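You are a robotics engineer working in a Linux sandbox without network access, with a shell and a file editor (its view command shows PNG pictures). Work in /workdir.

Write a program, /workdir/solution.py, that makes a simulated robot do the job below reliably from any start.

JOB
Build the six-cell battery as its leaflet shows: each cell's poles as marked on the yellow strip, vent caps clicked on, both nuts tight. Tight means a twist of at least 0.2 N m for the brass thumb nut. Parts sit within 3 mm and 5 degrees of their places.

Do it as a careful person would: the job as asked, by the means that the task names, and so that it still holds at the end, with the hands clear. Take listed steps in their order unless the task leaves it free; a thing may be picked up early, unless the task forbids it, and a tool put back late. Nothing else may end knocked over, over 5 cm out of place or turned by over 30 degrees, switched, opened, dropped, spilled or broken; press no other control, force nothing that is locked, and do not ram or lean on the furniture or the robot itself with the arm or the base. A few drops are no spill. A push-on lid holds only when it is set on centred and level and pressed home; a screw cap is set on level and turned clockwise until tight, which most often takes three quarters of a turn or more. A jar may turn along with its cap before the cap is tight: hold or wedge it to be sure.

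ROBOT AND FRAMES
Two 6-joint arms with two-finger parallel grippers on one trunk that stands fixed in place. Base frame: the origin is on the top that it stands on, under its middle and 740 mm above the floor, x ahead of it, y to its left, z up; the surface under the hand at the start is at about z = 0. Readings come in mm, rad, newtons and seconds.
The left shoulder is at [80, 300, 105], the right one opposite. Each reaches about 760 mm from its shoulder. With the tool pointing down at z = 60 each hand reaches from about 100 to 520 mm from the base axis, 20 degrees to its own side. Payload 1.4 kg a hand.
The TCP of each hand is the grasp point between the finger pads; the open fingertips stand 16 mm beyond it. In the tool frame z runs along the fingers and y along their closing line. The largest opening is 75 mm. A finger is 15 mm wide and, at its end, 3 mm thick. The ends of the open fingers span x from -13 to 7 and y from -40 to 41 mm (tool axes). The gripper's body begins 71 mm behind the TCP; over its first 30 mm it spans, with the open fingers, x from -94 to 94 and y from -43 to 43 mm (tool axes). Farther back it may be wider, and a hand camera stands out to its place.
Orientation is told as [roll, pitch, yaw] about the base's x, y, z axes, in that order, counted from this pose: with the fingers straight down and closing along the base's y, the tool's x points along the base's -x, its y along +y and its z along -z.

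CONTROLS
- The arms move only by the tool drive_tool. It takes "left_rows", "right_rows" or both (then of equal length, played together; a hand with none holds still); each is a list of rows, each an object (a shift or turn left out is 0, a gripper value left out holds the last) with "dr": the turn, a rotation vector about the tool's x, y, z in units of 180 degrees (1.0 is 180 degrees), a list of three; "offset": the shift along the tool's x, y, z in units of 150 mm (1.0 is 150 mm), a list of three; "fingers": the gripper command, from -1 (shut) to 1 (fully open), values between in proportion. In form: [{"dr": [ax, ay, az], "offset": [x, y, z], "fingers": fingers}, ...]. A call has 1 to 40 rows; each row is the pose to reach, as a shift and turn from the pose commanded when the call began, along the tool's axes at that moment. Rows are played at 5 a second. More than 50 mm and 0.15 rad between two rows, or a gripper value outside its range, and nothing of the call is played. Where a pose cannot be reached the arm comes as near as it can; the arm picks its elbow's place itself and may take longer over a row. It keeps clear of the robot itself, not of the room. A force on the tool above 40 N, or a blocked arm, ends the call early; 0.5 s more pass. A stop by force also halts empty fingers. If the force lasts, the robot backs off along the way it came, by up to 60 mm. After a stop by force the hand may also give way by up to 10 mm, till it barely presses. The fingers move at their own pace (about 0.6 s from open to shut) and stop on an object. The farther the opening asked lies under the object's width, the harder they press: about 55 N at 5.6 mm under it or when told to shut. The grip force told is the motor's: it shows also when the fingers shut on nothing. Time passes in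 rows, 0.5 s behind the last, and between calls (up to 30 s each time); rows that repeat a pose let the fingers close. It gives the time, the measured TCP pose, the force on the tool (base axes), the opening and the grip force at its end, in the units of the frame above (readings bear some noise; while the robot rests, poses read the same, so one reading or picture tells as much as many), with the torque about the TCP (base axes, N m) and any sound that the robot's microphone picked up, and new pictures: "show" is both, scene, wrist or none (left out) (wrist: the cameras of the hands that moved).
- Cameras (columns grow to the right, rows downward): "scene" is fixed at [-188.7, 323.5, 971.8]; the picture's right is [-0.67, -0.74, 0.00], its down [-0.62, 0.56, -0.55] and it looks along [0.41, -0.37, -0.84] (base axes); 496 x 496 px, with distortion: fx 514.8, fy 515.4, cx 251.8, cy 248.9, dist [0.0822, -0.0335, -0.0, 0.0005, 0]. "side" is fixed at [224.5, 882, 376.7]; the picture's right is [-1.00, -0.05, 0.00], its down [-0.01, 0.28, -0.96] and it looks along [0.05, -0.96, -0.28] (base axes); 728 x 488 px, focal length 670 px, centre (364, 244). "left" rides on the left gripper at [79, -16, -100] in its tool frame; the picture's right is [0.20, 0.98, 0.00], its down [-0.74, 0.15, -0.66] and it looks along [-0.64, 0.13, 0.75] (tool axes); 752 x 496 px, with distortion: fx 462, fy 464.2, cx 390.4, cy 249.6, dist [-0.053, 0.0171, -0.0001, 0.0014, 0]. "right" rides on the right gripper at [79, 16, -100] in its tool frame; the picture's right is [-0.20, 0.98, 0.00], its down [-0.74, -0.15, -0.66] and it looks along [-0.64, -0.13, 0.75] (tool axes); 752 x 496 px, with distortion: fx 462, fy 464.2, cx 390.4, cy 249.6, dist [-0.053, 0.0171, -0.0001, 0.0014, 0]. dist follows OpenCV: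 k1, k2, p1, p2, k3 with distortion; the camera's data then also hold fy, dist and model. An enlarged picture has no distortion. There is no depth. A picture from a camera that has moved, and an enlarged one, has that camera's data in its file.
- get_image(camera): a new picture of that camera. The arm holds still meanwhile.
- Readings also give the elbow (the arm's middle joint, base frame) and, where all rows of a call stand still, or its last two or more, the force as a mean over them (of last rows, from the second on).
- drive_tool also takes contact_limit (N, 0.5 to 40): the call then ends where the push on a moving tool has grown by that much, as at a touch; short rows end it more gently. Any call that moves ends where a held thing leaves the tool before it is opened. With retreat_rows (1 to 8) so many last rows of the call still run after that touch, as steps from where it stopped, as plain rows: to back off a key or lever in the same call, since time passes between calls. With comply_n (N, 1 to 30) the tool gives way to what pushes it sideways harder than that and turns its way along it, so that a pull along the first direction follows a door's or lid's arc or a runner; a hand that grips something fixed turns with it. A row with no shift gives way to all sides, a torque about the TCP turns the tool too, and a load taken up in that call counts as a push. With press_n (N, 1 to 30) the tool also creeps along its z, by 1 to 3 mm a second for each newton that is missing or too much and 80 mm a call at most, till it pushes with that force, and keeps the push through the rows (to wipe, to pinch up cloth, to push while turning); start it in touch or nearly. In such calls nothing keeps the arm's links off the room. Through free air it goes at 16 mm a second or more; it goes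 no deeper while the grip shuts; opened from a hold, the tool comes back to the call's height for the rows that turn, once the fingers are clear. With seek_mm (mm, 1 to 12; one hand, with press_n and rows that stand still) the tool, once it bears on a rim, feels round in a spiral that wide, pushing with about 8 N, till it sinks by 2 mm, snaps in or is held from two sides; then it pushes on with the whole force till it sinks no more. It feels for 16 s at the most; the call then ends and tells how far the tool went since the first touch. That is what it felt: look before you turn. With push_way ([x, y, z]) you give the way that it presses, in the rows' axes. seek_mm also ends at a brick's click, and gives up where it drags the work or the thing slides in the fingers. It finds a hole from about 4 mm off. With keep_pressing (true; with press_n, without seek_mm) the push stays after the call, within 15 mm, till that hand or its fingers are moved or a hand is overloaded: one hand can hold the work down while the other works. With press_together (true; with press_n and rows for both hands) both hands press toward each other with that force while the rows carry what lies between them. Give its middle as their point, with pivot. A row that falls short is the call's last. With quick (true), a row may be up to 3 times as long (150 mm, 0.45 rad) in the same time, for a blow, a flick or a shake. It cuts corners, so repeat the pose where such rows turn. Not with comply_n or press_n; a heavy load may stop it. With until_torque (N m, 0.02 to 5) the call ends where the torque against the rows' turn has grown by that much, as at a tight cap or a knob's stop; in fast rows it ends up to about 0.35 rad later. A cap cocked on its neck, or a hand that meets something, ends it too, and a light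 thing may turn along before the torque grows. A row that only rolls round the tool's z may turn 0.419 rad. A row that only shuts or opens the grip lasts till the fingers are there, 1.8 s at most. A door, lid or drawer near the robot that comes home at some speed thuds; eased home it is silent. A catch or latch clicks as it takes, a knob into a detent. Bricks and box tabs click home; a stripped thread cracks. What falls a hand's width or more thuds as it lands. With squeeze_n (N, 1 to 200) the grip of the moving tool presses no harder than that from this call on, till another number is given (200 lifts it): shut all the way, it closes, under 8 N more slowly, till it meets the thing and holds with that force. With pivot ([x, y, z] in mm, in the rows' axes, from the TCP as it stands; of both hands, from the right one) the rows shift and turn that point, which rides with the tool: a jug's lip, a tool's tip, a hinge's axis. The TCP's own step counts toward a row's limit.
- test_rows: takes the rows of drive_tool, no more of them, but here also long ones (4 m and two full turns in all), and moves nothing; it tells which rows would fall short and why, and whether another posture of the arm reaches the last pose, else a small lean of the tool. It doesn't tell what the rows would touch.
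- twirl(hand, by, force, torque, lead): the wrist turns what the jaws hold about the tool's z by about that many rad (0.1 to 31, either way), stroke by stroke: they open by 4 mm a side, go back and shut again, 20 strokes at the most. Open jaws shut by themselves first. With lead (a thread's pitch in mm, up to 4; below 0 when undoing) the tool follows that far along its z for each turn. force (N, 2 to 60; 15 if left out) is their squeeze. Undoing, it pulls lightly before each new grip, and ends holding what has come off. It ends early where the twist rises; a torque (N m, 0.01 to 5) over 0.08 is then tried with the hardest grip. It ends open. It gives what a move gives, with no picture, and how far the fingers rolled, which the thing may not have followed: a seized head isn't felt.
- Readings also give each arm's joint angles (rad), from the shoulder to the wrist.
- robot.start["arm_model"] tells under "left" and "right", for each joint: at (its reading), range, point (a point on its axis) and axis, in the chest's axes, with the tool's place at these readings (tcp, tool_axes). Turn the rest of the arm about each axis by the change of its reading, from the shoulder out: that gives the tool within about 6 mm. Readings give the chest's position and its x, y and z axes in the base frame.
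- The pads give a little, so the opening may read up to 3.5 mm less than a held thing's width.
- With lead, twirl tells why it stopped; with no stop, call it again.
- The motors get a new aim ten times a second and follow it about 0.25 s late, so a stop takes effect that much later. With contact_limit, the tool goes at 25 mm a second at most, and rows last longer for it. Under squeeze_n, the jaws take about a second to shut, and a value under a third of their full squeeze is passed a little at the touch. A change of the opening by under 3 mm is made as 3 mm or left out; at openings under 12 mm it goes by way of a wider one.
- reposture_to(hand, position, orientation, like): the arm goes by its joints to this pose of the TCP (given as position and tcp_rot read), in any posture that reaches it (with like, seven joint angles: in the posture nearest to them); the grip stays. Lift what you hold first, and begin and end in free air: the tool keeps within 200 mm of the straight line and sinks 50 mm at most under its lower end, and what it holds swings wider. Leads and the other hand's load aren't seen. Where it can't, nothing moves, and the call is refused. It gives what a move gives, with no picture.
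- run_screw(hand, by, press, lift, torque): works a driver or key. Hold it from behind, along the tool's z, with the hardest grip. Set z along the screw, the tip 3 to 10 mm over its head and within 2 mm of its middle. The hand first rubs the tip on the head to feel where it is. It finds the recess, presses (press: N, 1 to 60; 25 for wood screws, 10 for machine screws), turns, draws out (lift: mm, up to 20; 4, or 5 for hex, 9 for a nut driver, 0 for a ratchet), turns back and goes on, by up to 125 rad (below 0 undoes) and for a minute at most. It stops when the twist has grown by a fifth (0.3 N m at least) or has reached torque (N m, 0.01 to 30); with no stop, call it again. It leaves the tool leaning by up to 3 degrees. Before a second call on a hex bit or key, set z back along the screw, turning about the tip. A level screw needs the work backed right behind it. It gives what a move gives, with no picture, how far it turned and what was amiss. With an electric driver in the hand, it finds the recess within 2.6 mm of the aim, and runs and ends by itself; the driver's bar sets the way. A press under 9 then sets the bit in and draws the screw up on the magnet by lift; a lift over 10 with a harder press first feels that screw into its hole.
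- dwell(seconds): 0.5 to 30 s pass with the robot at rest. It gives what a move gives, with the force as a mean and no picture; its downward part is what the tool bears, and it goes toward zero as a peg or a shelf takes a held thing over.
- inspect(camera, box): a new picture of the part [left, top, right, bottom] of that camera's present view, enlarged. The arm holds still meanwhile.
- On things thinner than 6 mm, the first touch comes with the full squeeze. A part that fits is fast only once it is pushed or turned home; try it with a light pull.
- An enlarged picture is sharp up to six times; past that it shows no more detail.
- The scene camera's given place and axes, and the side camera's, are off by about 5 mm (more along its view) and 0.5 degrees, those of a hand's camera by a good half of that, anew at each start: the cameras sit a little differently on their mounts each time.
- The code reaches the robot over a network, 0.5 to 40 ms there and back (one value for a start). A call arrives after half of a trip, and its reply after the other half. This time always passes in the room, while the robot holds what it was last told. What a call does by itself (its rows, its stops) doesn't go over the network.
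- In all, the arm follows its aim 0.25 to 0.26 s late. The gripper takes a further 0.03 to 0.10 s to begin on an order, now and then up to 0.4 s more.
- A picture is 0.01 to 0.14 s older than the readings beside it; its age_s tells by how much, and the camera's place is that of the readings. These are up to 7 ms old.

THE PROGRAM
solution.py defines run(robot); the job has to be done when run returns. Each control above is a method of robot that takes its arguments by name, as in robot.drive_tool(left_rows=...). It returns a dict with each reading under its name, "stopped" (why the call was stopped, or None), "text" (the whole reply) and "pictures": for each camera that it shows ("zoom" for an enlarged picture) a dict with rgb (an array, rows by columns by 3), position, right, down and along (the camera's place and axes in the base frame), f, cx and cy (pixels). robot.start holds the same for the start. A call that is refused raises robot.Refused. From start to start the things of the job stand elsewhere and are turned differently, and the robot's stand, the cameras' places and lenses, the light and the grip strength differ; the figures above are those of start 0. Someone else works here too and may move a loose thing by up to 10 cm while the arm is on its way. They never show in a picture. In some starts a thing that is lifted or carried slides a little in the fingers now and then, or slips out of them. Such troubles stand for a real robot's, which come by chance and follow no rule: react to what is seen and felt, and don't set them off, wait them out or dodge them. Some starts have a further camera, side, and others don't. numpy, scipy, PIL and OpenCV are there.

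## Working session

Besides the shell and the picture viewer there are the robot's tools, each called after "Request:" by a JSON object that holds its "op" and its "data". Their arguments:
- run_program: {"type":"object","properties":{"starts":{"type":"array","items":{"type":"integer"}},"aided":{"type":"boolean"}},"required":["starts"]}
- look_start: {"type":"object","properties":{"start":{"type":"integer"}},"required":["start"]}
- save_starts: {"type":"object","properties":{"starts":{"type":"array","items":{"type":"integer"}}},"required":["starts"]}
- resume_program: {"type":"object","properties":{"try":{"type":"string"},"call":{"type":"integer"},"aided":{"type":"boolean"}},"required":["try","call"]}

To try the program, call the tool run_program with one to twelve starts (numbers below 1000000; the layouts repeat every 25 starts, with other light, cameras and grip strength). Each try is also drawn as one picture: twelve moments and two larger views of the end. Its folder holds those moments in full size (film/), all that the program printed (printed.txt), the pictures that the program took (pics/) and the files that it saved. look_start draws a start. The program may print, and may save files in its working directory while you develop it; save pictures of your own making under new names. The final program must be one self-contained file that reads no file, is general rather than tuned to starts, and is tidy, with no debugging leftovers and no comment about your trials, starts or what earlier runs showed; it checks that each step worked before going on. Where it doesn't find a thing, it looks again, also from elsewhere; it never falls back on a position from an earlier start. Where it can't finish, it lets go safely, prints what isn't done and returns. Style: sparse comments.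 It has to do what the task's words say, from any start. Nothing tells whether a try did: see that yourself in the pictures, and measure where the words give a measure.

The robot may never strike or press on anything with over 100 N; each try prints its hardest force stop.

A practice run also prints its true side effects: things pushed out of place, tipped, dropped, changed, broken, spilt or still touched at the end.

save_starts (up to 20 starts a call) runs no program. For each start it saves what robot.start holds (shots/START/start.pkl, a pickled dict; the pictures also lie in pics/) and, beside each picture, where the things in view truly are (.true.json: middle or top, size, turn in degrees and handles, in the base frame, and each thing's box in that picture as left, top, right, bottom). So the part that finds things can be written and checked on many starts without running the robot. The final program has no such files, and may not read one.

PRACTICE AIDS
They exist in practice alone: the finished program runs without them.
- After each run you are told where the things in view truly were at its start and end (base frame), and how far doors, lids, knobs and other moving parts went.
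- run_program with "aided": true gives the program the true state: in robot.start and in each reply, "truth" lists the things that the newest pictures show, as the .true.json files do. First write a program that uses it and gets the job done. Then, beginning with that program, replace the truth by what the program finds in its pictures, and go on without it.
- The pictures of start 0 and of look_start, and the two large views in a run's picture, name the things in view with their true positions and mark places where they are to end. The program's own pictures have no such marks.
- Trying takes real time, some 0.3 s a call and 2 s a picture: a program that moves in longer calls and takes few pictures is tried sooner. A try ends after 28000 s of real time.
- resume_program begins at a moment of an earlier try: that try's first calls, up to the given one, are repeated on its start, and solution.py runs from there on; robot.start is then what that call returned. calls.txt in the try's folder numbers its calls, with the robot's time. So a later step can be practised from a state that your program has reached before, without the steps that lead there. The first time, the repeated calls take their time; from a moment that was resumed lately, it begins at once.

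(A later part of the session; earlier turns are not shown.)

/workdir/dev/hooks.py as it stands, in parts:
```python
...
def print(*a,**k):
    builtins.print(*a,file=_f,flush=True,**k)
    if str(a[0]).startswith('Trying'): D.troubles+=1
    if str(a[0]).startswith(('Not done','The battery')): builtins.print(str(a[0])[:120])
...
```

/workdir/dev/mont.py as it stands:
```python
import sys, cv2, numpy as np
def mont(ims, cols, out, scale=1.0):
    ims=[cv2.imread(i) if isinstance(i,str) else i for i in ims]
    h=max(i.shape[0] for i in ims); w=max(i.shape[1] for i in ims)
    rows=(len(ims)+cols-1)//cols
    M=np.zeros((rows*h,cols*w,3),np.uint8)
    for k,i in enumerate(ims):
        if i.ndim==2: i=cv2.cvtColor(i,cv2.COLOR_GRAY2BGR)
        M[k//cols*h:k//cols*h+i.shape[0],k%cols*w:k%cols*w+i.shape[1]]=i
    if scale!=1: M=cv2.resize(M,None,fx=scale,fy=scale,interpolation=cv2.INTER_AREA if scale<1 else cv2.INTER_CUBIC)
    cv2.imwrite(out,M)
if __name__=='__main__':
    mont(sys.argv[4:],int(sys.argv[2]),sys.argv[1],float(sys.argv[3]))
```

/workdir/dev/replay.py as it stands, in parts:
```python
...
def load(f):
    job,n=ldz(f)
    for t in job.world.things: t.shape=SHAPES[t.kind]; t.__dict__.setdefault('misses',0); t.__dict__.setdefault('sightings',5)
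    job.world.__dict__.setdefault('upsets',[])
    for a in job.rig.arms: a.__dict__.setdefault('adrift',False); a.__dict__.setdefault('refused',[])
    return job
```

```bash
cd /workdir && cat src/50_arm.py src/70_space.py
```

```text
# ---------------------------------------------------------------- one arm

PARK = np.array([0, -0.9, 2.1, 1.3, 0, 0])
TUCKED = np.array([-0.4, 1.8, 1.45, 0, 0])  # slews past the pole and the walls


class Arm:
    """Where an arm truly is, as learnt from pictures, and how far its joints trail their commands."""
    STIFF = np.array([80, 80, 80, 10, 10, 10]) * 1000.0
    SLACK = spread(0.5, 0.15)
    MIDDLE = np.array([0, 0.2, 1.3, 1.1, 0, 0])
    FOOT = np.array([[-99, -199, -50, 39, 105, 59.0]])

    def __init__(self, belief, start, name):
        self.name, self.side = name, 1 if name == 'left' else -1
        self.chain = Chain(start['arm_model'][name], start['chest position'])
        self.stand = Frame(belief, pose(self.chain.base), spread((8, 8, 3), (0.7, 0.7, 0.3)))
        self.bend = Numbers(belief, np.diag(np.r_[0.008, 0.008, 0.008, 0.04, 0.04, 0.05, [0.004] * 6] ** 2))
        self.tip = Frame(belief, np.eye(4), spread((0.4, 0.4, 1), 0.15))
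        self.slack = Frame(belief, np.eye(4), self.SLACK)
        self.mount = Frame(belief, camera_mount(self.side), spread(2.6, 0.25))
        self.body = hand_balls(self.side)
        self.band = np.array([6, 15, 14, 13, 11, 10]) * 1e-3
        self.bias = np.zeros(6)
        self.q, self.held, self.opening, self.gripped, self.adrift = None, None, 75.0, 0.0, False
        self.read(start)
        self.first, self.aimed, self.rest, self.perched, self.refused = self.q, self.q.copy(), PARK, [PARK], []

    def read(self, reply):
        get = lambda key: reply[f'{self.name}_{key}']
        roll, pitch, yaw = get('tcp_rot')
        q = self.chain.solve(pose(get('position'), spin(2, yaw) @ spin(1, pitch) @ spin(0, roll) @ DOWN))[0]
        rough = self.chain.joints(get('joint angles'))
        q = q if abs(q - rough).max() < 0.02 else rough
        if self.q is not None and abs(q - self.q).max() > 2e-4:
            keep = np.exp(-norm(q - self.q) / 0.6 - 0.15)
            self.slack.fade(keep)
            self.slack.T = nudge(keep * nudge_of(self.slack.T))
            self.slack.loosen((1 - keep ** 2) * self.SLACK)
        self.q, self.width = q, get('grip_width')
        self.posture = dict(hand=self.name, position=get('position'), orientation=get('tcp_rot'), like=get('joint angles'))
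        self.force, self.torque = np.array(get('wrist_force')), np.array(get('wrist_torque'))

    def bent(self, q):
        return self.bend.value[:6] + self.bend.value[6:] * (q - self.MIDDLE)

    def links(self, q):
        points, T = self.chain.links(q + self.bent(q))
        stand = self.stand.T @ pose(-self.chain.base)
        return move(stand, points), stand @ T @ self.tip.T @ self.slack.T

    def where(self, q=None):
        return self.links(self.q if q is None else q)[1]

    def solve(self, T):
        q, room = self.chain.solve(pose(self.chain.base) @ inv(self.stand.T) @ T @ inv(self.tip.T @ self.slack.T))
        inside = self.chain.room(q)
        q = q - self.bent(q)
        return q, np.minimum(self.chain.room(q), np.where(room < inside, room, 9))

    def guess(self):
        q = self.q + self.bent(self.q)
        J = self.chain.jacobian(q)
        joints = Guess(self.chain.tool(q), np.c_[J, J * (self.q - self.MIDDLE)] @ self.bend.A)
        return self.stand.guess() @ pose(-self.chain.base) @ joints @ self.tip.guess() @ self.slack.guess()

    def camera(self):
        return self.guess() @ self.mount.guess()

    def balls(self, q, opening, as_read=False):
        """Balls that fill the hand and then the arm, for each row of joint angles: middles and radii."""
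        q = np.atleast_2d(q)
        points, T = (self.chain if as_read else self).links(q)
        hand = np.vstack([FINGER_BALLS, FINGER_BALLS * (1, -1, 1, 1), self.body])
        spreading = np.repeat([Y, -Y, 0 * Y], [len(FINGER_BALLS), len(FINGER_BALLS), len(self.body)], 0)
        shoulder, elbow, wrist, knuckle = points[:, :, None]
        ahead = lambda a: (spin(2, q[:, 0]) @ spin(1, a) @ -X)[:, None]
        crank, motor = elbow + 60 * ahead(q[:, 1] + q[:, 2]), ahead(q[:, 1:4].sum(1))
        t = np.linspace(0, 1, 6)[:, None]
        parts = [carry(T, hand[:, :3] + np.reshape(opening, (-1, 1, 1)) / 2 * spreading), knuckle + 62 * motor,
                 (2 * knuckle + wrist) / 3 + 35 * motor, crank + t * (wrist - crank), shoulder + t * (elbow - shoulder)]
        return np.concatenate(parts, 1), np.r_[hand[:, 3], 39, 40, 46, 40, 38, 38, 38, 43, 45, 38, 35, 35, 38, 44]

    def own_gaps(self, q, P, r):
        """Gaps (mm) from these balls to the upper arm, the base plate and the camera's pole.

        The robot guards them by its readings, so they count both as the arm truly stands and as it reads."""
        def gaps(P):
            hand, shoulder, upper = P[:, :-14], P[:, -6, None], (P[:, -1] - P[:, -6])[:, None]
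            t = np.clip(((hand - shoulder) * upper).sum(-1) / Chain.UPPER ** 2, 0, 1)
            arm = norm(hand - shoulder - t[..., None] * upper) - np.interp(t, (0.15, 0.3, 1), (50, 39, 41))
            foot = box_gaps(abs(hand - self.chain.base * (1, 1, 0)).reshape(-1, 3), self.FOOT).reshape(arm.shape)
            foot = np.minimum(foot, norm(hand - self.chain.base * (1, 1, 0.51)) - 58)
            return np.minimum((np.minimum(arm, foot) - core[:-14]).min(1), (pole_gaps(P) - core).min(1) - 2)

        core = r * np.where((r > 12.5) & (np.arange(len(r)) < len(r) - 14), 0.6, 1)
        found = gaps(P) - 1
        if (close := found < 45).any():
            found[close] = np.minimum(found[close], gaps(self.balls(q[close], 35, True)[0]) - 5)
        return np.min([found] + [100 * norm(q - refused) - 10 for refused in self.refused], 0)

    def fell_short(self, C):
        """Notes which of these rows the robot will have refused for its own body's sake."""
        gaps = self.own_gaps(C, *self.balls(C, self.width))
        self.refused += [C[gaps.argmin()]] * bool(gaps.min() < 12)

    def strain(self, q, force, point=np.zeros(3)):
        """How far the commands must lead the joints for a force (N, base axes) at a point of the tool."""
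        local = self.chain.tool(q)[:3, :3].T @ force
        return self.chain.jacobian(q).T @ np.r_[local, np.cross(point, local)] / self.STIFF

    def sag(self, q):
        if self.held is None:
            return self.bias
        return self.bias + self.strain(q, Z * WEIGHT[self.held.kind], move(self.held.T, self.held.shape.middle))

    def commands(self, Q):
        """Commands that lead a run of joint angles by each joint's friction."""
        lead, rows = np.clip(self.aimed - self.q - self.sag(self.q), -self.band, self.band), []
        for before, q in zip([self.q, *Q], Q):
            lead = np.clip(lead + 4 * (q - before), -self.band, self.band)
            rows.append(q + self.sag(q) + lead)
        return np.array(rows)

    def learn_friction(self, moved):
        way = np.sign(moved) * (abs(moved) > 0.003)
        miss = np.clip(self.aimed - self.q - self.sag(self.q) - way * self.band, -0.012, 0.012) * abs(way)
        self.bias = self.bias + 0.3 * miss
        self.band = np.clip(self.band + 0.12 * way * miss, 0.003, 0.03)
        self.adrift |= abs(self.bias).max() > 0.022

    def rows(self, C):
        here = inv(self.chain.tool(self.aimed))
        steps = [nudge_of(here @ T) for T in self.chain.tool(C)]
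        fingers = float(np.clip(self.opening / 37.5 - 1, -1, 1))
        return [dict(offset=(s[:3] / 150).tolist(), dr=(s[3:] / np.pi).tolist(), fingers=fingers) for s in steps]

    def lengths(self, Q):
        """The way along rows of joint angles, counted in rows at full speed."""
        T = self.chain.tool(Q)
        cos = (np.einsum('nij,nij->n', T[1:, :3, :3], T[:-1, :3, :3]) - 1) / 2
        mm, rad = norm(np.diff(T[:, :3, 3], axis=0)), np.arccos(np.clip(cos, -1, 1))
        return np.r_[0, np.cumsum(np.maximum.reduce([mm / 42, rad / 0.13, abs(np.diff(Q, axis=0)).max(1) / 0.17]))]

    def dense(self, Q, step):
        Q = np.vstack([np.linspace(a, b, 6, endpoint=False) for a, b in zip(Q, Q[1:])] + [Q[-1]])
        s = self.lengths(Q)
        return between(np.linspace(0, s[-1], 2 + int(s[-1] / step)), s, Q)

    def paced(self, Q, speed):
        """A path from here, cut into rows, gentle at both ends."""
        Q = self.dense(np.vstack([self.q, Q]), 0.05)
        s = self.lengths(Q)
        for n in range(2, 999):
            steps = np.minimum(np.minimum(0.3 * np.arange(1, n + 1), 0.1 * 1.8 ** np.arange(n)[::-1]), speed)
            if steps.sum() >= s[-1]:
                return between(np.cumsum(steps) * s[-1] / steps.sum(), s, Q)

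    def playable(self, C):
        """Commands with rows put in where a step is too long."""
        C = np.vstack([self.aimed, C])
        while (long := np.nonzero(np.diff(self.lengths(C)) > 1.1)[0]).size:
            C = np.insert(C, long + 1, (C[long] + C[long + 1]) / 2, 0)
        return C[1:]

    def levelled(self, Q):
        """A path with the wrist turned so that the held part stays as upright as at its ends."""
        v = spin(2, Q[:, 5]) @ (DOWN @ self.held.T[:3, 2])
        pitch = np.pi - np.arctan2(v[:, 0], norm(v[:, 1:])) - Q[:, 1] - Q[:, 2]
        level = np.clip(np.c_[pitch, np.arctan2(v[:, 1], v[:, 2])], self.chain.low[3:5] + 0.05, self.chain.high[3:5] - 0.05)
        ends = (Q[:, 3:5] - level)[[0, -1]]
        return np.c_[Q[:, :3], level + np.linspace(*ends, len(Q)), Q[:, 5]]

    def column(self, parts, grasps, rises):
        """Joint angles that hold parts at heights over their poses, leaning outward as little as reach demands.

        Close to the arm's base the line bends outward. Returns the angles and the leans (inf: out of reach), by part and height."""
        T = np.repeat((parts @ grasps)[:, None], len(rises), 1)
        away = (parts[:, None, :3, 3] - self.chain.base) * (1, 1, 0)
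        straight = np.where(grasps[..., 2, 3:] > 50, 42, 21)
        lift = np.outer(rises, Z) + unit(away) * np.clip(1.5 * (rises - straight), 0, np.maximum(130 - norm(away), 0))[..., None]
        across = unit(T[..., :3, 1] * (1, 1, 0))
        between_fingers = unit(away) - across * (unit(away) * across).sum(-1, keepdims=True)
        lift += between_fingers * (np.minimum(rises, 21) * np.clip((105 - norm(away)) / 30, 0, 0.8) * (straight < 42))[..., None]
        T[..., :3, 3] += lift
        pivot = parts[:, None, :3, 3] + lift
        out = T[..., :3, 3] - T[..., :3, :3] @ self.chain.TIP - self.chain.base
        facing = spin(2, np.arctan2(out[..., 1], out[..., 0]))
        Q, leans = np.zeros(T.shape[:2] + (6,)), np.full(T.shape[:2], np.inf)
        for angle in np.r_[0:12:1.5, 12:50:3] * DEG:
            left = np.isinf(leans)
            if left.any():
                R, Tl = facing[left] @ turn(-Y * angle) @ facing[left].swapaxes(1, 2), T[left]
                Tl[:, :3, 3] -= pivot[left]
                Tl[:, :3] = R @ Tl[:, :3]
                Tl[:, :3, 3] += pivot[left]
                Q[left], room = self.solve(Tl)
                leans[left] = np.where(room > 0.035, angle, np.inf)
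        return Q, leans


# ---------------------------------------------------------------- keeping clear

class Trouble(Exception):
    """A step went wrong; the job can go on from a fresh look."""


class Space:
    FAR, MARGINS, UPRIGHT = 40.0, (18, 13, 10, 8, 5), 26 * DEG

    def __init__(self, world, arms):
        self.world, self.arms = world, arms
        Q = np.random.default_rng(1).uniform((-2.2, -0.9, 0.6, 0.3, -0.5, -1.9), (2.2, 0.8, 2.3, 1.45, 0.5, 1.9), (20000, 6))
        T = arms[0].chain.tool(Q)
        lowest = carry(T, np.array([(0, 0, 16), (105, 0, -100), (-90, 0, -60)]))[..., 2].min(1)
        self.perches = Q[(lowest > 165) & (T[:, 2, 3] < 380) & (T[:, 2, 2] < -0.45) & ((T @ camera_mount(1))[:, 2, 2] < -0.55)]

    def gaps(self, arm, Q, opening, load=None, skip=None):
        """Gaps (mm) to the room and to each part, by row of joint angles. load: carried points in the tool's frame."""
        Q = np.atleast_2d(Q)
        P, r = arm.balls(Q, opening)
        hand, big = len(r) - 14, np.nonzero(r[:-14] > 12.5)[0]
        found = [arm.own_gaps(Q, P, r)]
        r = r + 4 * (r > 12.5)
        if load is not None:
            load = carry(arm.where(Q), load)
            P, r = np.concatenate([P, load], 1), np.r_[r, np.zeros(load.shape[1])]
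            found = [np.minimum(found[0], pole_gaps(load).min(1) - 8)]
        floor = self.world.floor
        walls = np.minimum(P[..., :2] - floor.lo, floor.hi - P[..., :2]).min(-1) - 8
        clutter = np.maximum(floor.at(floor.apart, P), P[..., 2] - floor.at(floor.height, P) + 99 * (floor.at(floor.height, P) == 0))
        found += [(a - r).min(1) for a in (P[..., 2] + 5 * (r < 5), walls, clutter)]

        def near(lo, hi, Pl, measure):
            gap = np.full(P.shape[:2], self.FAR)
            close = (np.maximum(lo - Pl, Pl - hi).max(-1) < r + self.FAR)
            if close.any():
                gap[close] = measure(Pl[close]) - np.broadcast_to(r, close.shape)[close]
            found.append(gap.min(1))

        other = self.arms[arm is self.arms[0]]
        middles, radii = other.balls(other.rest, other.opening)
        big = np.r_[0, len(FINGER_BALLS), big, hand:hand + 14]
        middles, radii = middles[0, big], radii[big] + 15
        near(middles.min(0) - 60, middles.max(0) + 60, P, lambda Pl: (norm(Pl[:, None] - middles) - radii).min(1))
        lo, hi = P.min((0, 1)) - 90, P.max((0, 1)) + 90
        for thing in self.world.things:
            T, shape = thing.where(), thing.shape
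            middle, doubt = move(T, shape.middle), 7 * (thing.kind == 'leaflet')
            if thing is not skip and thing is not arm.held and np.maximum(lo - middle, middle - hi).max() < shape.size:
                near(shape.lo - doubt, shape.hi + doubt, move(inv(T), P), lambda Pl: box_gaps(Pl, shape.hull) - doubt)
        return np.minimum(np.array(found).T, self.FAR)

    def route(self, arm, goal):
        """A path of joint angles to the goal, high where it can be, and the speed that its clearance allows."""
        load = arm.held and move(arm.held.T, arm.held.shape.skin)
        opening = max(arm.opening, arm.width)
        wet = arm.held and arm.held.kind == 'cell' and max(lean(arm.where(q) @ arm.held.T) for q in (arm.q, goal)) < 40 * DEG
        ends = self.gaps(arm, np.array([arm.q, goal]), opening, load).min(1) - 1.5
        lowest = np.array([(0, 0, 16)]) if load is None else load
        rng, cruise = np.random.default_rng(2), 20 + (POST_TOP if self.world.all('carrier') else STUD_TOP)

        def lifted(q, back, fold):
            return np.clip(q + (0, -back, fold, -0.5 * fold, 0, 0), arm.chain.low + 0.05, arm.chain.high - 0.05)

        def raised(q, mm):
            away = (arm.where(q)[:3, 3] - arm.chain.base) * (1, 1, 0)
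            up, room = arm.solve(pose(mm * Z + unit(away) * np.clip(150 - norm(away), 0, mm)) @ arm.where(q))
            return up if room > 0.03 and abs(up - q).max() < 0.8 else q

        def rated(nodes):
            Q = arm.dense(np.array([arm.q, *nodes, goal]), 0.3)
            Q = arm.levelled(Q) if wet else Q
            T, s = arm.where(Q), arm.lengths(Q)
            low = np.maximum(cruise - carry(T, lowest)[..., 2].min(1), 0)
            tipped = np.arccos(np.clip(T[:, 2, :3] @ arm.held.T[:3, 2], -1, 1)) if wet else 0 * s
            if tipped.max() > max(self.UPRIGHT, tipped[0] + 0.01, tipped[-1] + 0.01) or arm.chain.room(Q).min() < min(0.01, arm.chain.room(arm.q)):
                return np.inf, Q, s
            return s[-1] + 20 * tipped.max() + 0.003 * low[1:] @ norm(np.diff(T[:, :2, 3], axis=0)), Q, s

        lifts = [(0.08, 0), (0.18, 0), (0.3, 0), (0.3, 0.25), (0.5, 0.3), (0.8, 0.7)]
        plain = [[]] + [[lifted(arm.q, *a), lifted(goal, *a)] for a in lifts]
        plain += [[lifted(q, *a)] for a in lifts for q in (arm.q, goal, (arm.q + goal) / 2)]
        tucked = [np.r_[q[0], TUCKED[:4], q[5] / 2] for q in (arm.q, goal)]
        for a, b in ((raised(arm.q, mm), raised(goal, mm)) for mm in (35, 80)):
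            plain += [[a, lifted(a, *lift), lifted(b, *lift), b] for lift in ((0, 0), (0.15, 0), (0.3, 0.25))]
            plain += [[a, *tucked, b], [a, lifted(a, 0.15, 0), *tucked, lifted(b, 0.15, 0), b]]
        ways, gaps = [], {}
        for batch, margin in enumerate(self.MARGINS):
            drawn = [[lifted(arm.q, *rng.uniform(0, 0.25 * batch, 2) * (1, 0.6)) + rng.normal(0, 0.03 * batch, 6),
                      lifted((arm.q + goal) / 2, *rng.uniform(0, 0.3 * batch, 2)) + rng.normal(0, 0.1 * batch, 6),
                      lifted(goal, *rng.uniform(0, 0.25 * batch, 2) * (1, 0.6)) + rng.normal(0, 0.03 * batch, 6)] for _ in range(35)]
            ways += [way for way in map(rated, drawn if batch else plain) if way[0] < np.inf]
            for _, Q, s in sorted(ways, key=lambda way: way[0]):
                if id(Q) not in gaps:
                    gaps[id(Q)] = self.gaps(arm, Q, opening, load).min(1)
                if (gaps[id(Q)] >= np.minimum(np.minimum(ends[0] + 0.4 * margin * s, ends[1] + 0.4 * margin * (s[-1] - s)), margin)).all():
                    return Q, margin / self.MARGINS[0]
        raise Trouble(f'no free way for the {arm.name} arm')

    def vantages(self, arm, frame, points, weights, facing=None):
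        """High postures from which the hand's camera shows these points well, best first, each with what it shows."""
        Q = self.perches[(arm.chain.room(self.perches) > 0.05) & (norm(self.perches[:, None] - arm.perched).min(1) > 0.7)]
        eyes = arm.where(Q) @ arm.mount.T
        rays = points - eyes[:, None, :3, 3]
        P, far = rays @ eyes[:, :3, :3], norm(rays)
        shows = (P[..., 2] > 80) & (frame.at(frame.clear, frame.pixels(P) * 1.08 - 0.08 * frame.centre) > 0) & (far < 640)
        worth = shows * np.minimum(1, (330 / far) ** 1.5)
        if facing is not None:
            worth *= np.clip(-(rays * facing).sum(-1) / far, 0, 0.7)
        worth = worth @ weights * (1 - 0.04 * abs(Q - arm.q).max(1))
        order = np.argsort(-worth)[:150]
        order = order[(self.gaps(arm, Q[order], arm.opening).min(1) > 35) & (worth[order] > 0)]
        return [(worth[i], Q[i], shows[i]) for i in order[:4]]
```

```bash
cd /workdir && grep -E "^(38[6-9]|39[0-9]|40[0-9]) " runs/041_start162/calls.txt | cut -c1-400; ls runs/041_start162; python3 - <<'E'
import pickle
s=pickle.load(open('shots/12/start.pkl','rb'))
for j in s['arm_model']['right']['joints'] if 'joints' in s['arm_model']['right'] else s['arm_model']['right'].items(): print(j)
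E
```

```text
386 649.1 s drive_tool
387 649.1 s get_image
388 653.2 s drive_tool
389 653.2 s get_image
390 654.2 s drive_tool
391 656.9 s drive_tool
392 656.9 s get_image
393 665.5 s reposture_to
394 667.6 s drive_tool
395 667.6 s get_image
396 671.5 s drive_tool
397 674.3 s drive_tool
398 674.3 s get_image
399 682.1 s reposture_to
400 684.2 s drive_tool
401 684.2 s get_image
402 688.0 s drive_tool
403 688.8 s drive_tool
404 689.5 s drive_tool
405 690.3 s drive_tool
406 691.1 s drive_tool
407 691.9 s drive_tool
408 693.1 s drive_tool
409 693.1 s get_image
calls.txt
end.pkl
film
film.png
job0385.pkl
job0390.pkl
job0392.pkl
job0396.pkl
job0398.pkl
job0402.pkl
job0403.pkl
job0404.pkl
job0405.pkl
job0406.pkl
job0407.pkl
log.pkl
log.txt
pics
printed.txt
solution.py
tints.npy
v0387.jpg
v0389.jpg
v0392.jpg
v0395.jpg
v0398.jpg
v0401.jpg
v0409.jpg
('at', [0.00785, 0.45239, 0.0, 1.28456, 1.42506, 1.56032, 0.01117])
('range', [[-2.58309, 3.01942], [-1.53589, 2.05949], [0.0, 0.0], [0.03491, 3.05433], [-1.53589, 1.53589], [0.03491, 3.10669], [-2.05949, 2.05949]])
('point', [[60.0, -300.0, -40.9], [80.0, -299.8, 0.0], [80.0, -299.8, 0.0], [195.4, -298.9, 237.5], [446.9, -296.9, 256.1], [484.9, -296.6, 181.3], [444.7, -296.6, 146.9]])
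('axis', [[0.0, 0.0, 1.0], [-0.0079, 1.0, 0.0], [0.0, 0.0, 0.0], [-0.0079, 1.0, 0.0], [-0.0079, 1.0, 0.0], [-0.9998, -0.0079, 0.0204], [-0.0205, 0.0102, -0.9997]])
('slides', [False, False, False, False, False, False, False])
('tcp', [398.0, -295.1, 16.8])
('tool_axes', [[-0.9998, 0.0032, 0.0205], [0.0034, 0.9999, 0.0102], [-0.0205, 0.0102, -0.9997]])
```

View /workdir/runs/041_start162/film.png

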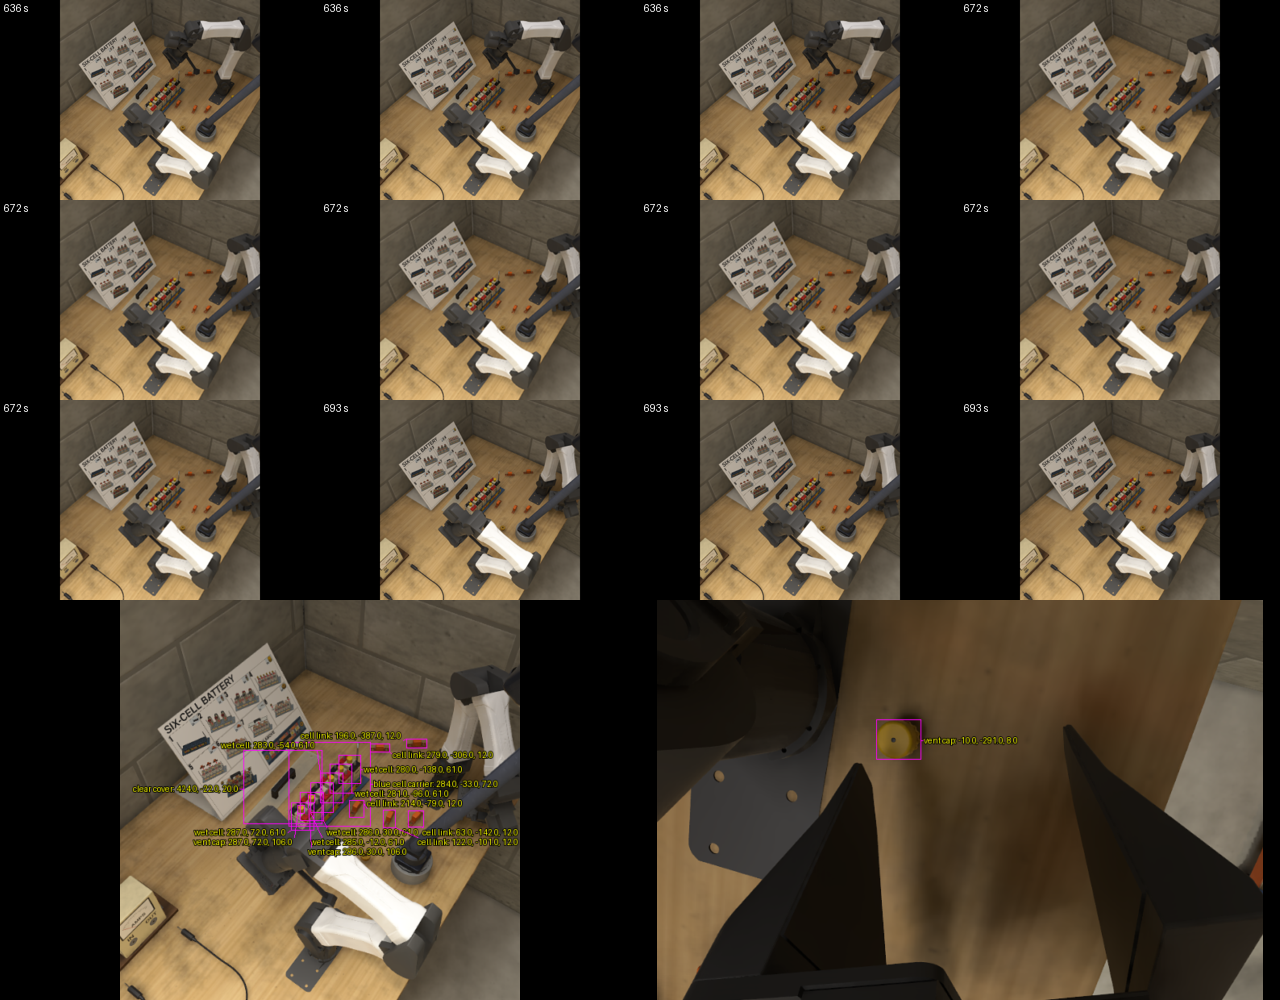

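```bash
cd /workdir && grep -n -A26 "^def hand_balls" src/*.py | cut -d- -f3- | cut -c1-200; grep -n "FINGER_BALLS =\|FINGER_PIECES =\|POLE_BALLS =" -A3 src/*.py | cut -c1-220; cat dev/r_self.py; cat dev/replay.py; python3 - <<'E'
import json,glob
for n in range(25):
    seen={}
    for f in glob.glob(f'shots/{n}/**/*.true.json',recursive=True):
        d=json.load(open(f))
        for t in (d if isinstance(d,list) else d.get('things',d)):
            m=t.get('middle') or t.get('top')
            r=min(((m[0]-60)**2+(m[1]-s*300)**2)**.5 for s in (1,-1))
            if r<135: seen[(t['name'],round(m[0]),round(m[1]))]=round(r)
    if seen: print(n,seen)
E
```

```text
src/20_shapes.py:270:def hand_balls(side):
    rails = [beads((x, -34, -74, 15), (x, 34, -74, 15)) for x in (-76, -44, -12)]
    return np.vstack(rails + [beads((-44, 0, -105, 34), (-44, 0, -190, 34)), [(-78, 0, -98, 20)],
                              beads((-5, -4 * side, -120, 11), (62, -14 * side, -110, 10)), [(85, -17 * side, -107, 21)]])


POLE_BALLS = beads((-2, 0, 15, 60), (-5, 0, 85, 44), (-150, 0, 620, 32))


def pole_gaps(P):
    x, y, z = np.moveaxis(P, -1, 0)
    return np.hypot(x - np.interp(z, (85, 620), (-4, -150)), y) - np.interp(z, (30, 80, 300), (64, 40, 22))
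src/20_shapes.py:231:FINGER_PIECES = [np.array([(6, 0, 16), (6, 2.7, 16), (-5, 0, 16), (-5, 2.7, 16), (6, 0, -12), (6, 7.8, -12), (-30, 0, -12),
src/20_shapes.py-232-                           (-30, 3, -12)]),
src/20_shapes.py-233-                 np.array([(6, 0, -11), (6, 7.7, -11), (-30, 0, -11), (6, 23, -48), (6, 0, -48), (-62, 1, -48), (6, 25, -80),
src/20_shapes.py-234-                           (6, 0, -80), (-80, 1, -70), (-60, 20, -70)])]
--
src/20_shapes.py:265:FINGER_BALLS = np.vstack([beads((4.5, 1.4, 14.6, 1.5), (2.5, 4, -11, 4), (-3, 13, -52, 12)),
src/20_shapes.py-266-                          beads((-3.5, 1.4, 14.6, 1.5), (-15, 2.3, 1.5, 2.5), (-46, 5, -35, 5), (-76, 11, -60, 11)),
src/20_shapes.py-267-                          beads((-6, 3, -2, 3), (-28, 12, -50, 12)), [(-50, 12, -56, 11)]])
src/20_shapes.py-268-
--
src/20_shapes.py:276:POLE_BALLS = beads((-2, 0, 15, 60), (-5, 0, 85, 44), (-150, 0, 620, 32))
src/20_shapes.py-277-
src/20_shapes.py-278-
src/20_shapes.py-279-def pole_gaps(P):
import re
def run(robot):
    rig=Rig(robot); rig.wake(); arm=rig.arms[1]; rng=np.random.default_rng(5); out=[]
    print(arm.chain.low,arm.chain.high,rig.arms[0].chain.low,rig.arms[0].chain.high)
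    for slew in (0,-0.9,-1.7,0.9,1.5,2.0):
        q0=np.r_[slew,-0.45,1.85,1.2,0,0]
        rig.glide(arm,[q0]); n=0
        while n<170:
            if slew>1 and n%2:
                q=rng.uniform((slew-.2,-0.7,1.2,0,-1.3,-2),(min(slew+.7,2.5),0.6,2.6,1.55,1.3,2))
            else:
                q=rng.uniform((slew-.4,-1.1,2.1,0.3,-1.2,-2),(slew+.4,0.1,2.95,1.55,1.2,2))
            T=arm.chain.tool(q)
            if arm.chain.room(q)<.02 or not -10<T[2,3]<200 or T[2,2]>-.4: continue
            g=rig.space.gaps(arm,q,40.)[0]
            if min(g[0],g[4],g[5])>5: continue
            mid=np.r_[q[0],q0[1:4],q[4:]]
            Q=np.vstack([np.linspace(arm.aimed,mid,9)[1:],np.linspace(mid,q,33)[1:]]); n+=1
            try: r=robot.test_rows(right_rows=arm.rows(Q))
            except robot.Refused as e: print('ref',e); continue
            out.append((Q,r['text']))
    pickle.dump((out,robot.start['arm_model'],robot.start['chest position'],[a.aimed for a in rig.arms]),open('self.pkl','wb'))
    # resync test
    rig.glide(arm,[np.r_[0,-0.45,1.85,1.2,0,0]]); rig.glide(arm,[np.r_[0,0.1,1.5,1.2,0,0]])
    for k in range(3):
        r=robot.dwell(seconds=.5); arm.read(r); print('before',arm.aimed.round(3)*1000,arm.q.round(3)*1000,r['time_s'])
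        r=robot.reposture_to(hand='right',position=r['right_position'],orientation=r['right_tcp_rot'],like=r['right_joint angles']); arm.aimed=arm.q.copy(); arm.read(r)
        print('after',arm.q.round(3)*1000,r['time_s'],r['stopped'],[l for l in r['text'].split('\n') if not l.startswith(('left_','right_','chest','time'))])
        for s in (1,-1):
            rig.glide(arm,[arm.q+s*0.2*np.ones(6)],free=False); print('   lead',((arm.aimed-arm.q)*1000).round())
from lib import *
import json
class Fake:
    def __init__(s,d):
        s.d=d; calls=[l.split() for l in open(d+'/calls.txt') if l.split()[0].isdigit()]
        s.log=ld(d+'/log.pkl'); first=s.log[0]['n']
        ns=[int(c[0]) for c in calls if c[3] in('get_image','inspect') and int(c[0])>=first-1]
        fs=sorted(glob.glob(d+'/pics/*.png'),key=lambda f:int(os.path.basename(f).split('_')[0])); fs=[f for f in fs if not os.path.basename(f).startswith('000')]
        s.files=dict(zip(ns[::-1],fs[::-1])); s.n=None
    def shot(s):
        f=s.files[s.n]; j=json.load(open(f[:-4]+'.json')); j['rgb']=cv2.imread(f)[:,:,::-1]; return j
    def get_image(s,camera): return dict(pictures={camera:s.shot()})
    def inspect(s,camera,box): return dict(pictures=dict(zoom=s.shot()))
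    def goto(s,job,n):
        s.n=n; job.rig.robot=s; last=None
        for a in job.rig.arms:
            e=[l for l in s.log if l['arm']==a.name and l['n']<n]
            if e:
                if abs(a.q-e[-1]['q']).max()>2e-4: a.slack.fade(0.); a.slack.T=np.eye(4); a.slack.loosen(a.SLACK)
                a.q,a.width=e[-1]['q'],e[-1]['w']
        name=os.path.basename(s.files[n])[:-4].split('_',1)[1]
        return {a.name:a for a in job.rig.arms}.get(name)
def load(f):
    job,n=ldz(f)
    for t in job.world.things: t.shape=SHAPES[t.kind]; t.__dict__.setdefault('misses',0); t.__dict__.setdefault('sightings',5)
    job.world.__dict__.setdefault('upsets',[])
    for a in job.rig.arms: a.__dict__.setdefault('adrift',False); a.__dict__.setdefault('refused',[])
    return jobTraceback (most recent call last):
  File "<stdin>", line 8, in <module>
  File "<stdin>", line 8, in <genexpr>
TypeError: 'NoneType' object is not subscriptable
```

```bash
cd /workdir && ls shots/12 shots/12/pics; python3 - <<'E'
import json,glob
f=glob.glob('shots/12/**/*.true.json',recursive=True)[0]
d=json.load(open(f)); print(str(d)[:500])
for n in range(25):
    seen={}
    for f in glob.glob(f'shots/{n}/**/*.true.json',recursive=True):
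        d=json.load(open(f))
        for t in (d if isinstance(d,list) else d.get('things',d)):
            m=t.get('middle') or t.get('top') or t.get('middle_mm')
            if not m: continue
            r=min(((m[0]-60)**2+(m[1]-s*300)**2)**.5 for s in (1,-1))
            if r<135: seen[(t['name'],round(m[0]),round(m[1]))]=round(r)
    if seen: print(n,seen)
E
cat dev/lib.py
```

```text
shots/12:
pics
start.pkl

shots/12/pics:
000_left.json
000_left.png
000_left.true.json
000_right.json
000_right.png
000_right.true.json
000_scene.json
000_scene.png
000_scene.true.json
000_side.json
000_side.png
000_side.true.json
{'time_s': 0.0, 'things': [{'name': 'blue cell carrier', 'centre': [284.0, -33.0, 72.0], 'size': [312.0, 80.0, 143.0], 'yaw': -92.0, 'tilt': 0, 'foot_top_z': [0.0, 143.0], 'box': [363, 213, 473, 343]}, {'name': 'wet cell', 'centre': [196.0, 225.0, 53.0], 'size': [32.0, 52.0, 105.0], 'yaw': 67.0, 'tilt': 0, 'foot_top_z': [0.0, 105.0], 'box': [301, 345, 325, 432]}, {'name': 'wet cell', 'centre': [231.0, 322.0, 53.0], 'size': [32.0, 52.0, 105.0], 'yaw': 85.0, 'tilt': 0, 'foot_top_z': [0.0, 105.0], 
import sys,glob,pickle,time,os
sys.path.insert(0,'/workdir/dev')
_upto=os.environ.get('UPTO','99')
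for _f in sorted(glob.glob('/workdir/src/*.py')):
    if os.path.basename(_f)[:2]<=_upto: exec(compile(open(_f).read(),_f,'exec'))
from mont import mont
np.set_printoptions(precision=2,suppress=True,linewidth=170)
def ld(f): return pickle.load(open(f,'rb'))
KIND={'blue cell carrier':'carrier','wet cell':'cell','cell link':'link','vent cap':'cap','clear cover':'cover'}
def truth(tr): return [(KIND.get(t['name'],'nut'),flat(*t['centre'][:2],t['yaw']*DEG)) for t in tr]
def canvas(v): 
    im=np.clip(v.rgb[:,:,::-1],0,255).astype(np.uint8).copy(); im[v.clear==0]=im[v.clear==0]//2+np.uint8([60,0,60]); return im
def draw(im,v,fit,txt=None,k=1):
    if not hasattr(fit,'line'): return
    uv=(v.pixels(move(fit.T,fit.line.P))+.5)*k-.5
    for p,h in zip(uv,fit.hit): cv2.circle(im,tuple(np.round(p*16).astype(int)),13,(0,255,0) if h>.5 else (255,0,255),-1,cv2.LINE_AA,4)
    cv2.putText(im,txt or '%.2f'%fit.score,tuple(uv.mean(0).astype(int)+[10,-10]),0,.5,(255,255,0),1,cv2.LINE_AA)
import types,gzip
_m=types.ModuleType('sol'); sys.modules['sol']=_m; _m.__dict__.update(globals())
def ldz(f):
    try: return pickle.load(gzip.open(f))
    except gzip.BadGzipFile: return ld(f)
```

```bash
cd /workdir && python3 - <<'E'
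import json,glob
for n in range(25):
    seen={}
    for f in glob.glob(f'shots/{n}/**/*.true.json',recursive=True):
        for t in json.load(open(f))['things']:
            m=t['centre']
            r=min(((m[0]-60)**2+(m[1]-s*300)**2)**.5 for s in (1,-1))
            if r<135: seen[(t['name'],round(m[0]),round(m[1]))]=round(r)
    if seen: print(n,seen)
E
cat dev/t70.py; cat dev/t61.py; ls dev/t6*.py | xargs wc -l; sed -n 1,40p dev/t66.py
```

```text
0 {('wet cell', 129, 196): 125}
3 {('cell link', 187, -293): 127}
6 {('cell link', 144, -391): 124}
12 {('vent cap', -10, -291): 71}
13 {('cell link', 91, -174): 130}
14 {('vent cap', 130, -338): 80}
18 {('cell link', 169, -303): 109}
20 {('cell link', 173, -319): 115}
22 {('cell link', 123, -418): 134}
23 {('cell link', 174, -292): 114}
24 {('vent cap', 158, -229): 121}
from replay import *
job=load(sys.argv[1]); P=job.planner; W=job.world
kind=sys.argv[2]; p=np.array(sys.argv[3:5],float); part=min(W.all(kind),key=lambda t:norm(t.where()[:2,3]-p))
print(part.middle(),part.where()[:3,2],[(t.kind,t.middle().round()) for t in W.things if norm(t.where()[:2,3]-p)<150])
names=['own','table','walls','clutter','other']
sets=[RIGHTING[kind],Grips(kind,[(0,16,8)],ALL_ROUND,(0.5,0,12.5),True,(-25,25)),Grips(kind,[(0,16,8)],(0,15),(0.5,0,12.5),True,(65,90,115,245,270,295))] if part.fallen() else [GRIPS[kind],ASKEW[kind]]
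for grips in sets:
  for arm in job.rig.arms:
    rises=P.rises(kind,0); Ts=part.where()@grips.turns; tools=Ts[:,None]@grips.poses; room=arm.solve(tools)[1]; tip=lowest_tip(tools,grips.widths+4)
    s,g=np.nonzero((room>.04)&(tip>-3)&(tools[...,2,2]<-.2))
    if not len(s): continue
    Q,le=arm.column(Ts[s],grips.poses[g],rises); gp=job.space.gaps(arm,Q.reshape(-1,6),np.repeat(grips.widths[g]+4,6),None,part).reshape(len(s),6,-1)
    gp[:,:,1]+=10*(gp[:,:,1]>0)
    print(len(grips.poses),arm.name,len(s))
    for i in np.argsort(-gp.min((1,2)))[:5]:
        k=gp[i].min(0).argmin(); T=tools[s[i],g[i]]
        print('  ',grips.tilts[g[i]],'slant %.0f lean %.0f tip %.1f'%(np.degrees(np.arcsin(T[2,1])),np.degrees(np.arccos(-T[2,2])),tip[s[i],g[i]]),Q[i,0],(le[i]/DEG).round(),gp[i].min(1).round(1),names[k] if k<5 else k)
from replay import *
for n,p in ((137,(-10,-291)),(138,(134,-303)),(138,(635,-447)),(139,(130,-338))):
  for off in ((0,0),(-5,0),(5,0)):
    job=load('/tmp/sv%d.pkl'%n); W=job.world; rig=job.rig; P=job.planner; arm=rig.arms[1]; rig.view_from_above=lambda *a,**k:None
    job.lay_out()
    part=min(W.all('cap'),key=lambda t:norm(t.where()[:2,3]-p))
    for pl,c in zip(job.steps[0]+job.steps[1],W.all('cell')): c.holder=pl.base(); c.T=pl.T; pl.part=c
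    arm.stand.T=pose((*off,0))@arm.stand.T
    t=time.time(); cost,a,_,targets,later=job.loosely(lambda:P.choose([part],job.steps[2])); t=time.time()-t
    if np.isinf(cost): print(n,off,'INF %.1f'%t); continue
    grips=P.grips(part); c=P.at_part(a,part)+later; s,g=np.unravel_index(c.argmin(),c.shape); G=grips.poses[g]; T=part.where()@grips.turns[s]
    a.opening=38; rises=P.rises('cap',0); Q=job.line(a,T,G,rises); own=a.own_gaps(Q,*a.balls(Q,30))
    notes=[]
    def travel(arm,q,*k,**kw):
        try: notes.append(round(18*job.space.route(arm,q)[1]))
        except Trouble: notes.append('X')
        arm.q=q
    rig.travel=travel
    job.sight(a,T,G,rises[2]+45,move(T,part.shape.key)); eye=a.where()@a.mount.T; Pp=move(inv(eye),move(T,part.shape.key)); notes.append((Pp[:2]/Pp[2]).round(2))
    travel(a,Q[2]); a.q=Q[-1]; a.held=part; part.holder=a; part.T=inv(G); a.width=16; a.opening=0; travel(a,PARK)
    print(n,off,'%.1fs cost %.1f'%(t,cost),a.name,P.spare,P.askew,'tilt',grips.tilts[g],'slant %.0f'%np.degrees(np.arcsin(G[2,1])),'w %.1f shift %d'%(grips.widths[g],grips.shifts[g]),targets[0].name,own.round(),notes,flush=True)
   11 dev/t6.py
   22 dev/t60.py
   21 dev/t61.py
   10 dev/t62.py
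   14 dev/t63.py
   17 dev/t64.py
    7 dev/t65.py
    6 dev/t66.py
   28 dev/t67.py
   28 dev/t68.py
   18 dev/t69.py
  182 total
from replay import *
import re,collections
out=ld('runs/038_start162/probe.pkl')
c=collections.Counter(re.sub(r'[-\d.]+','#',t)[:500] for C,t,G,g in out)
for k,v in c.most_common(8): print(v,k)
for C,t,G,g in out[:330:6]: print(round(g,1),C[-1],'tilt %.0f slant %.0f'%(np.degrees(np.arcsin(-G[2,0])),np.degrees(np.arcsin(G[2,1]))),t[:110].replace('\n',' '))
```

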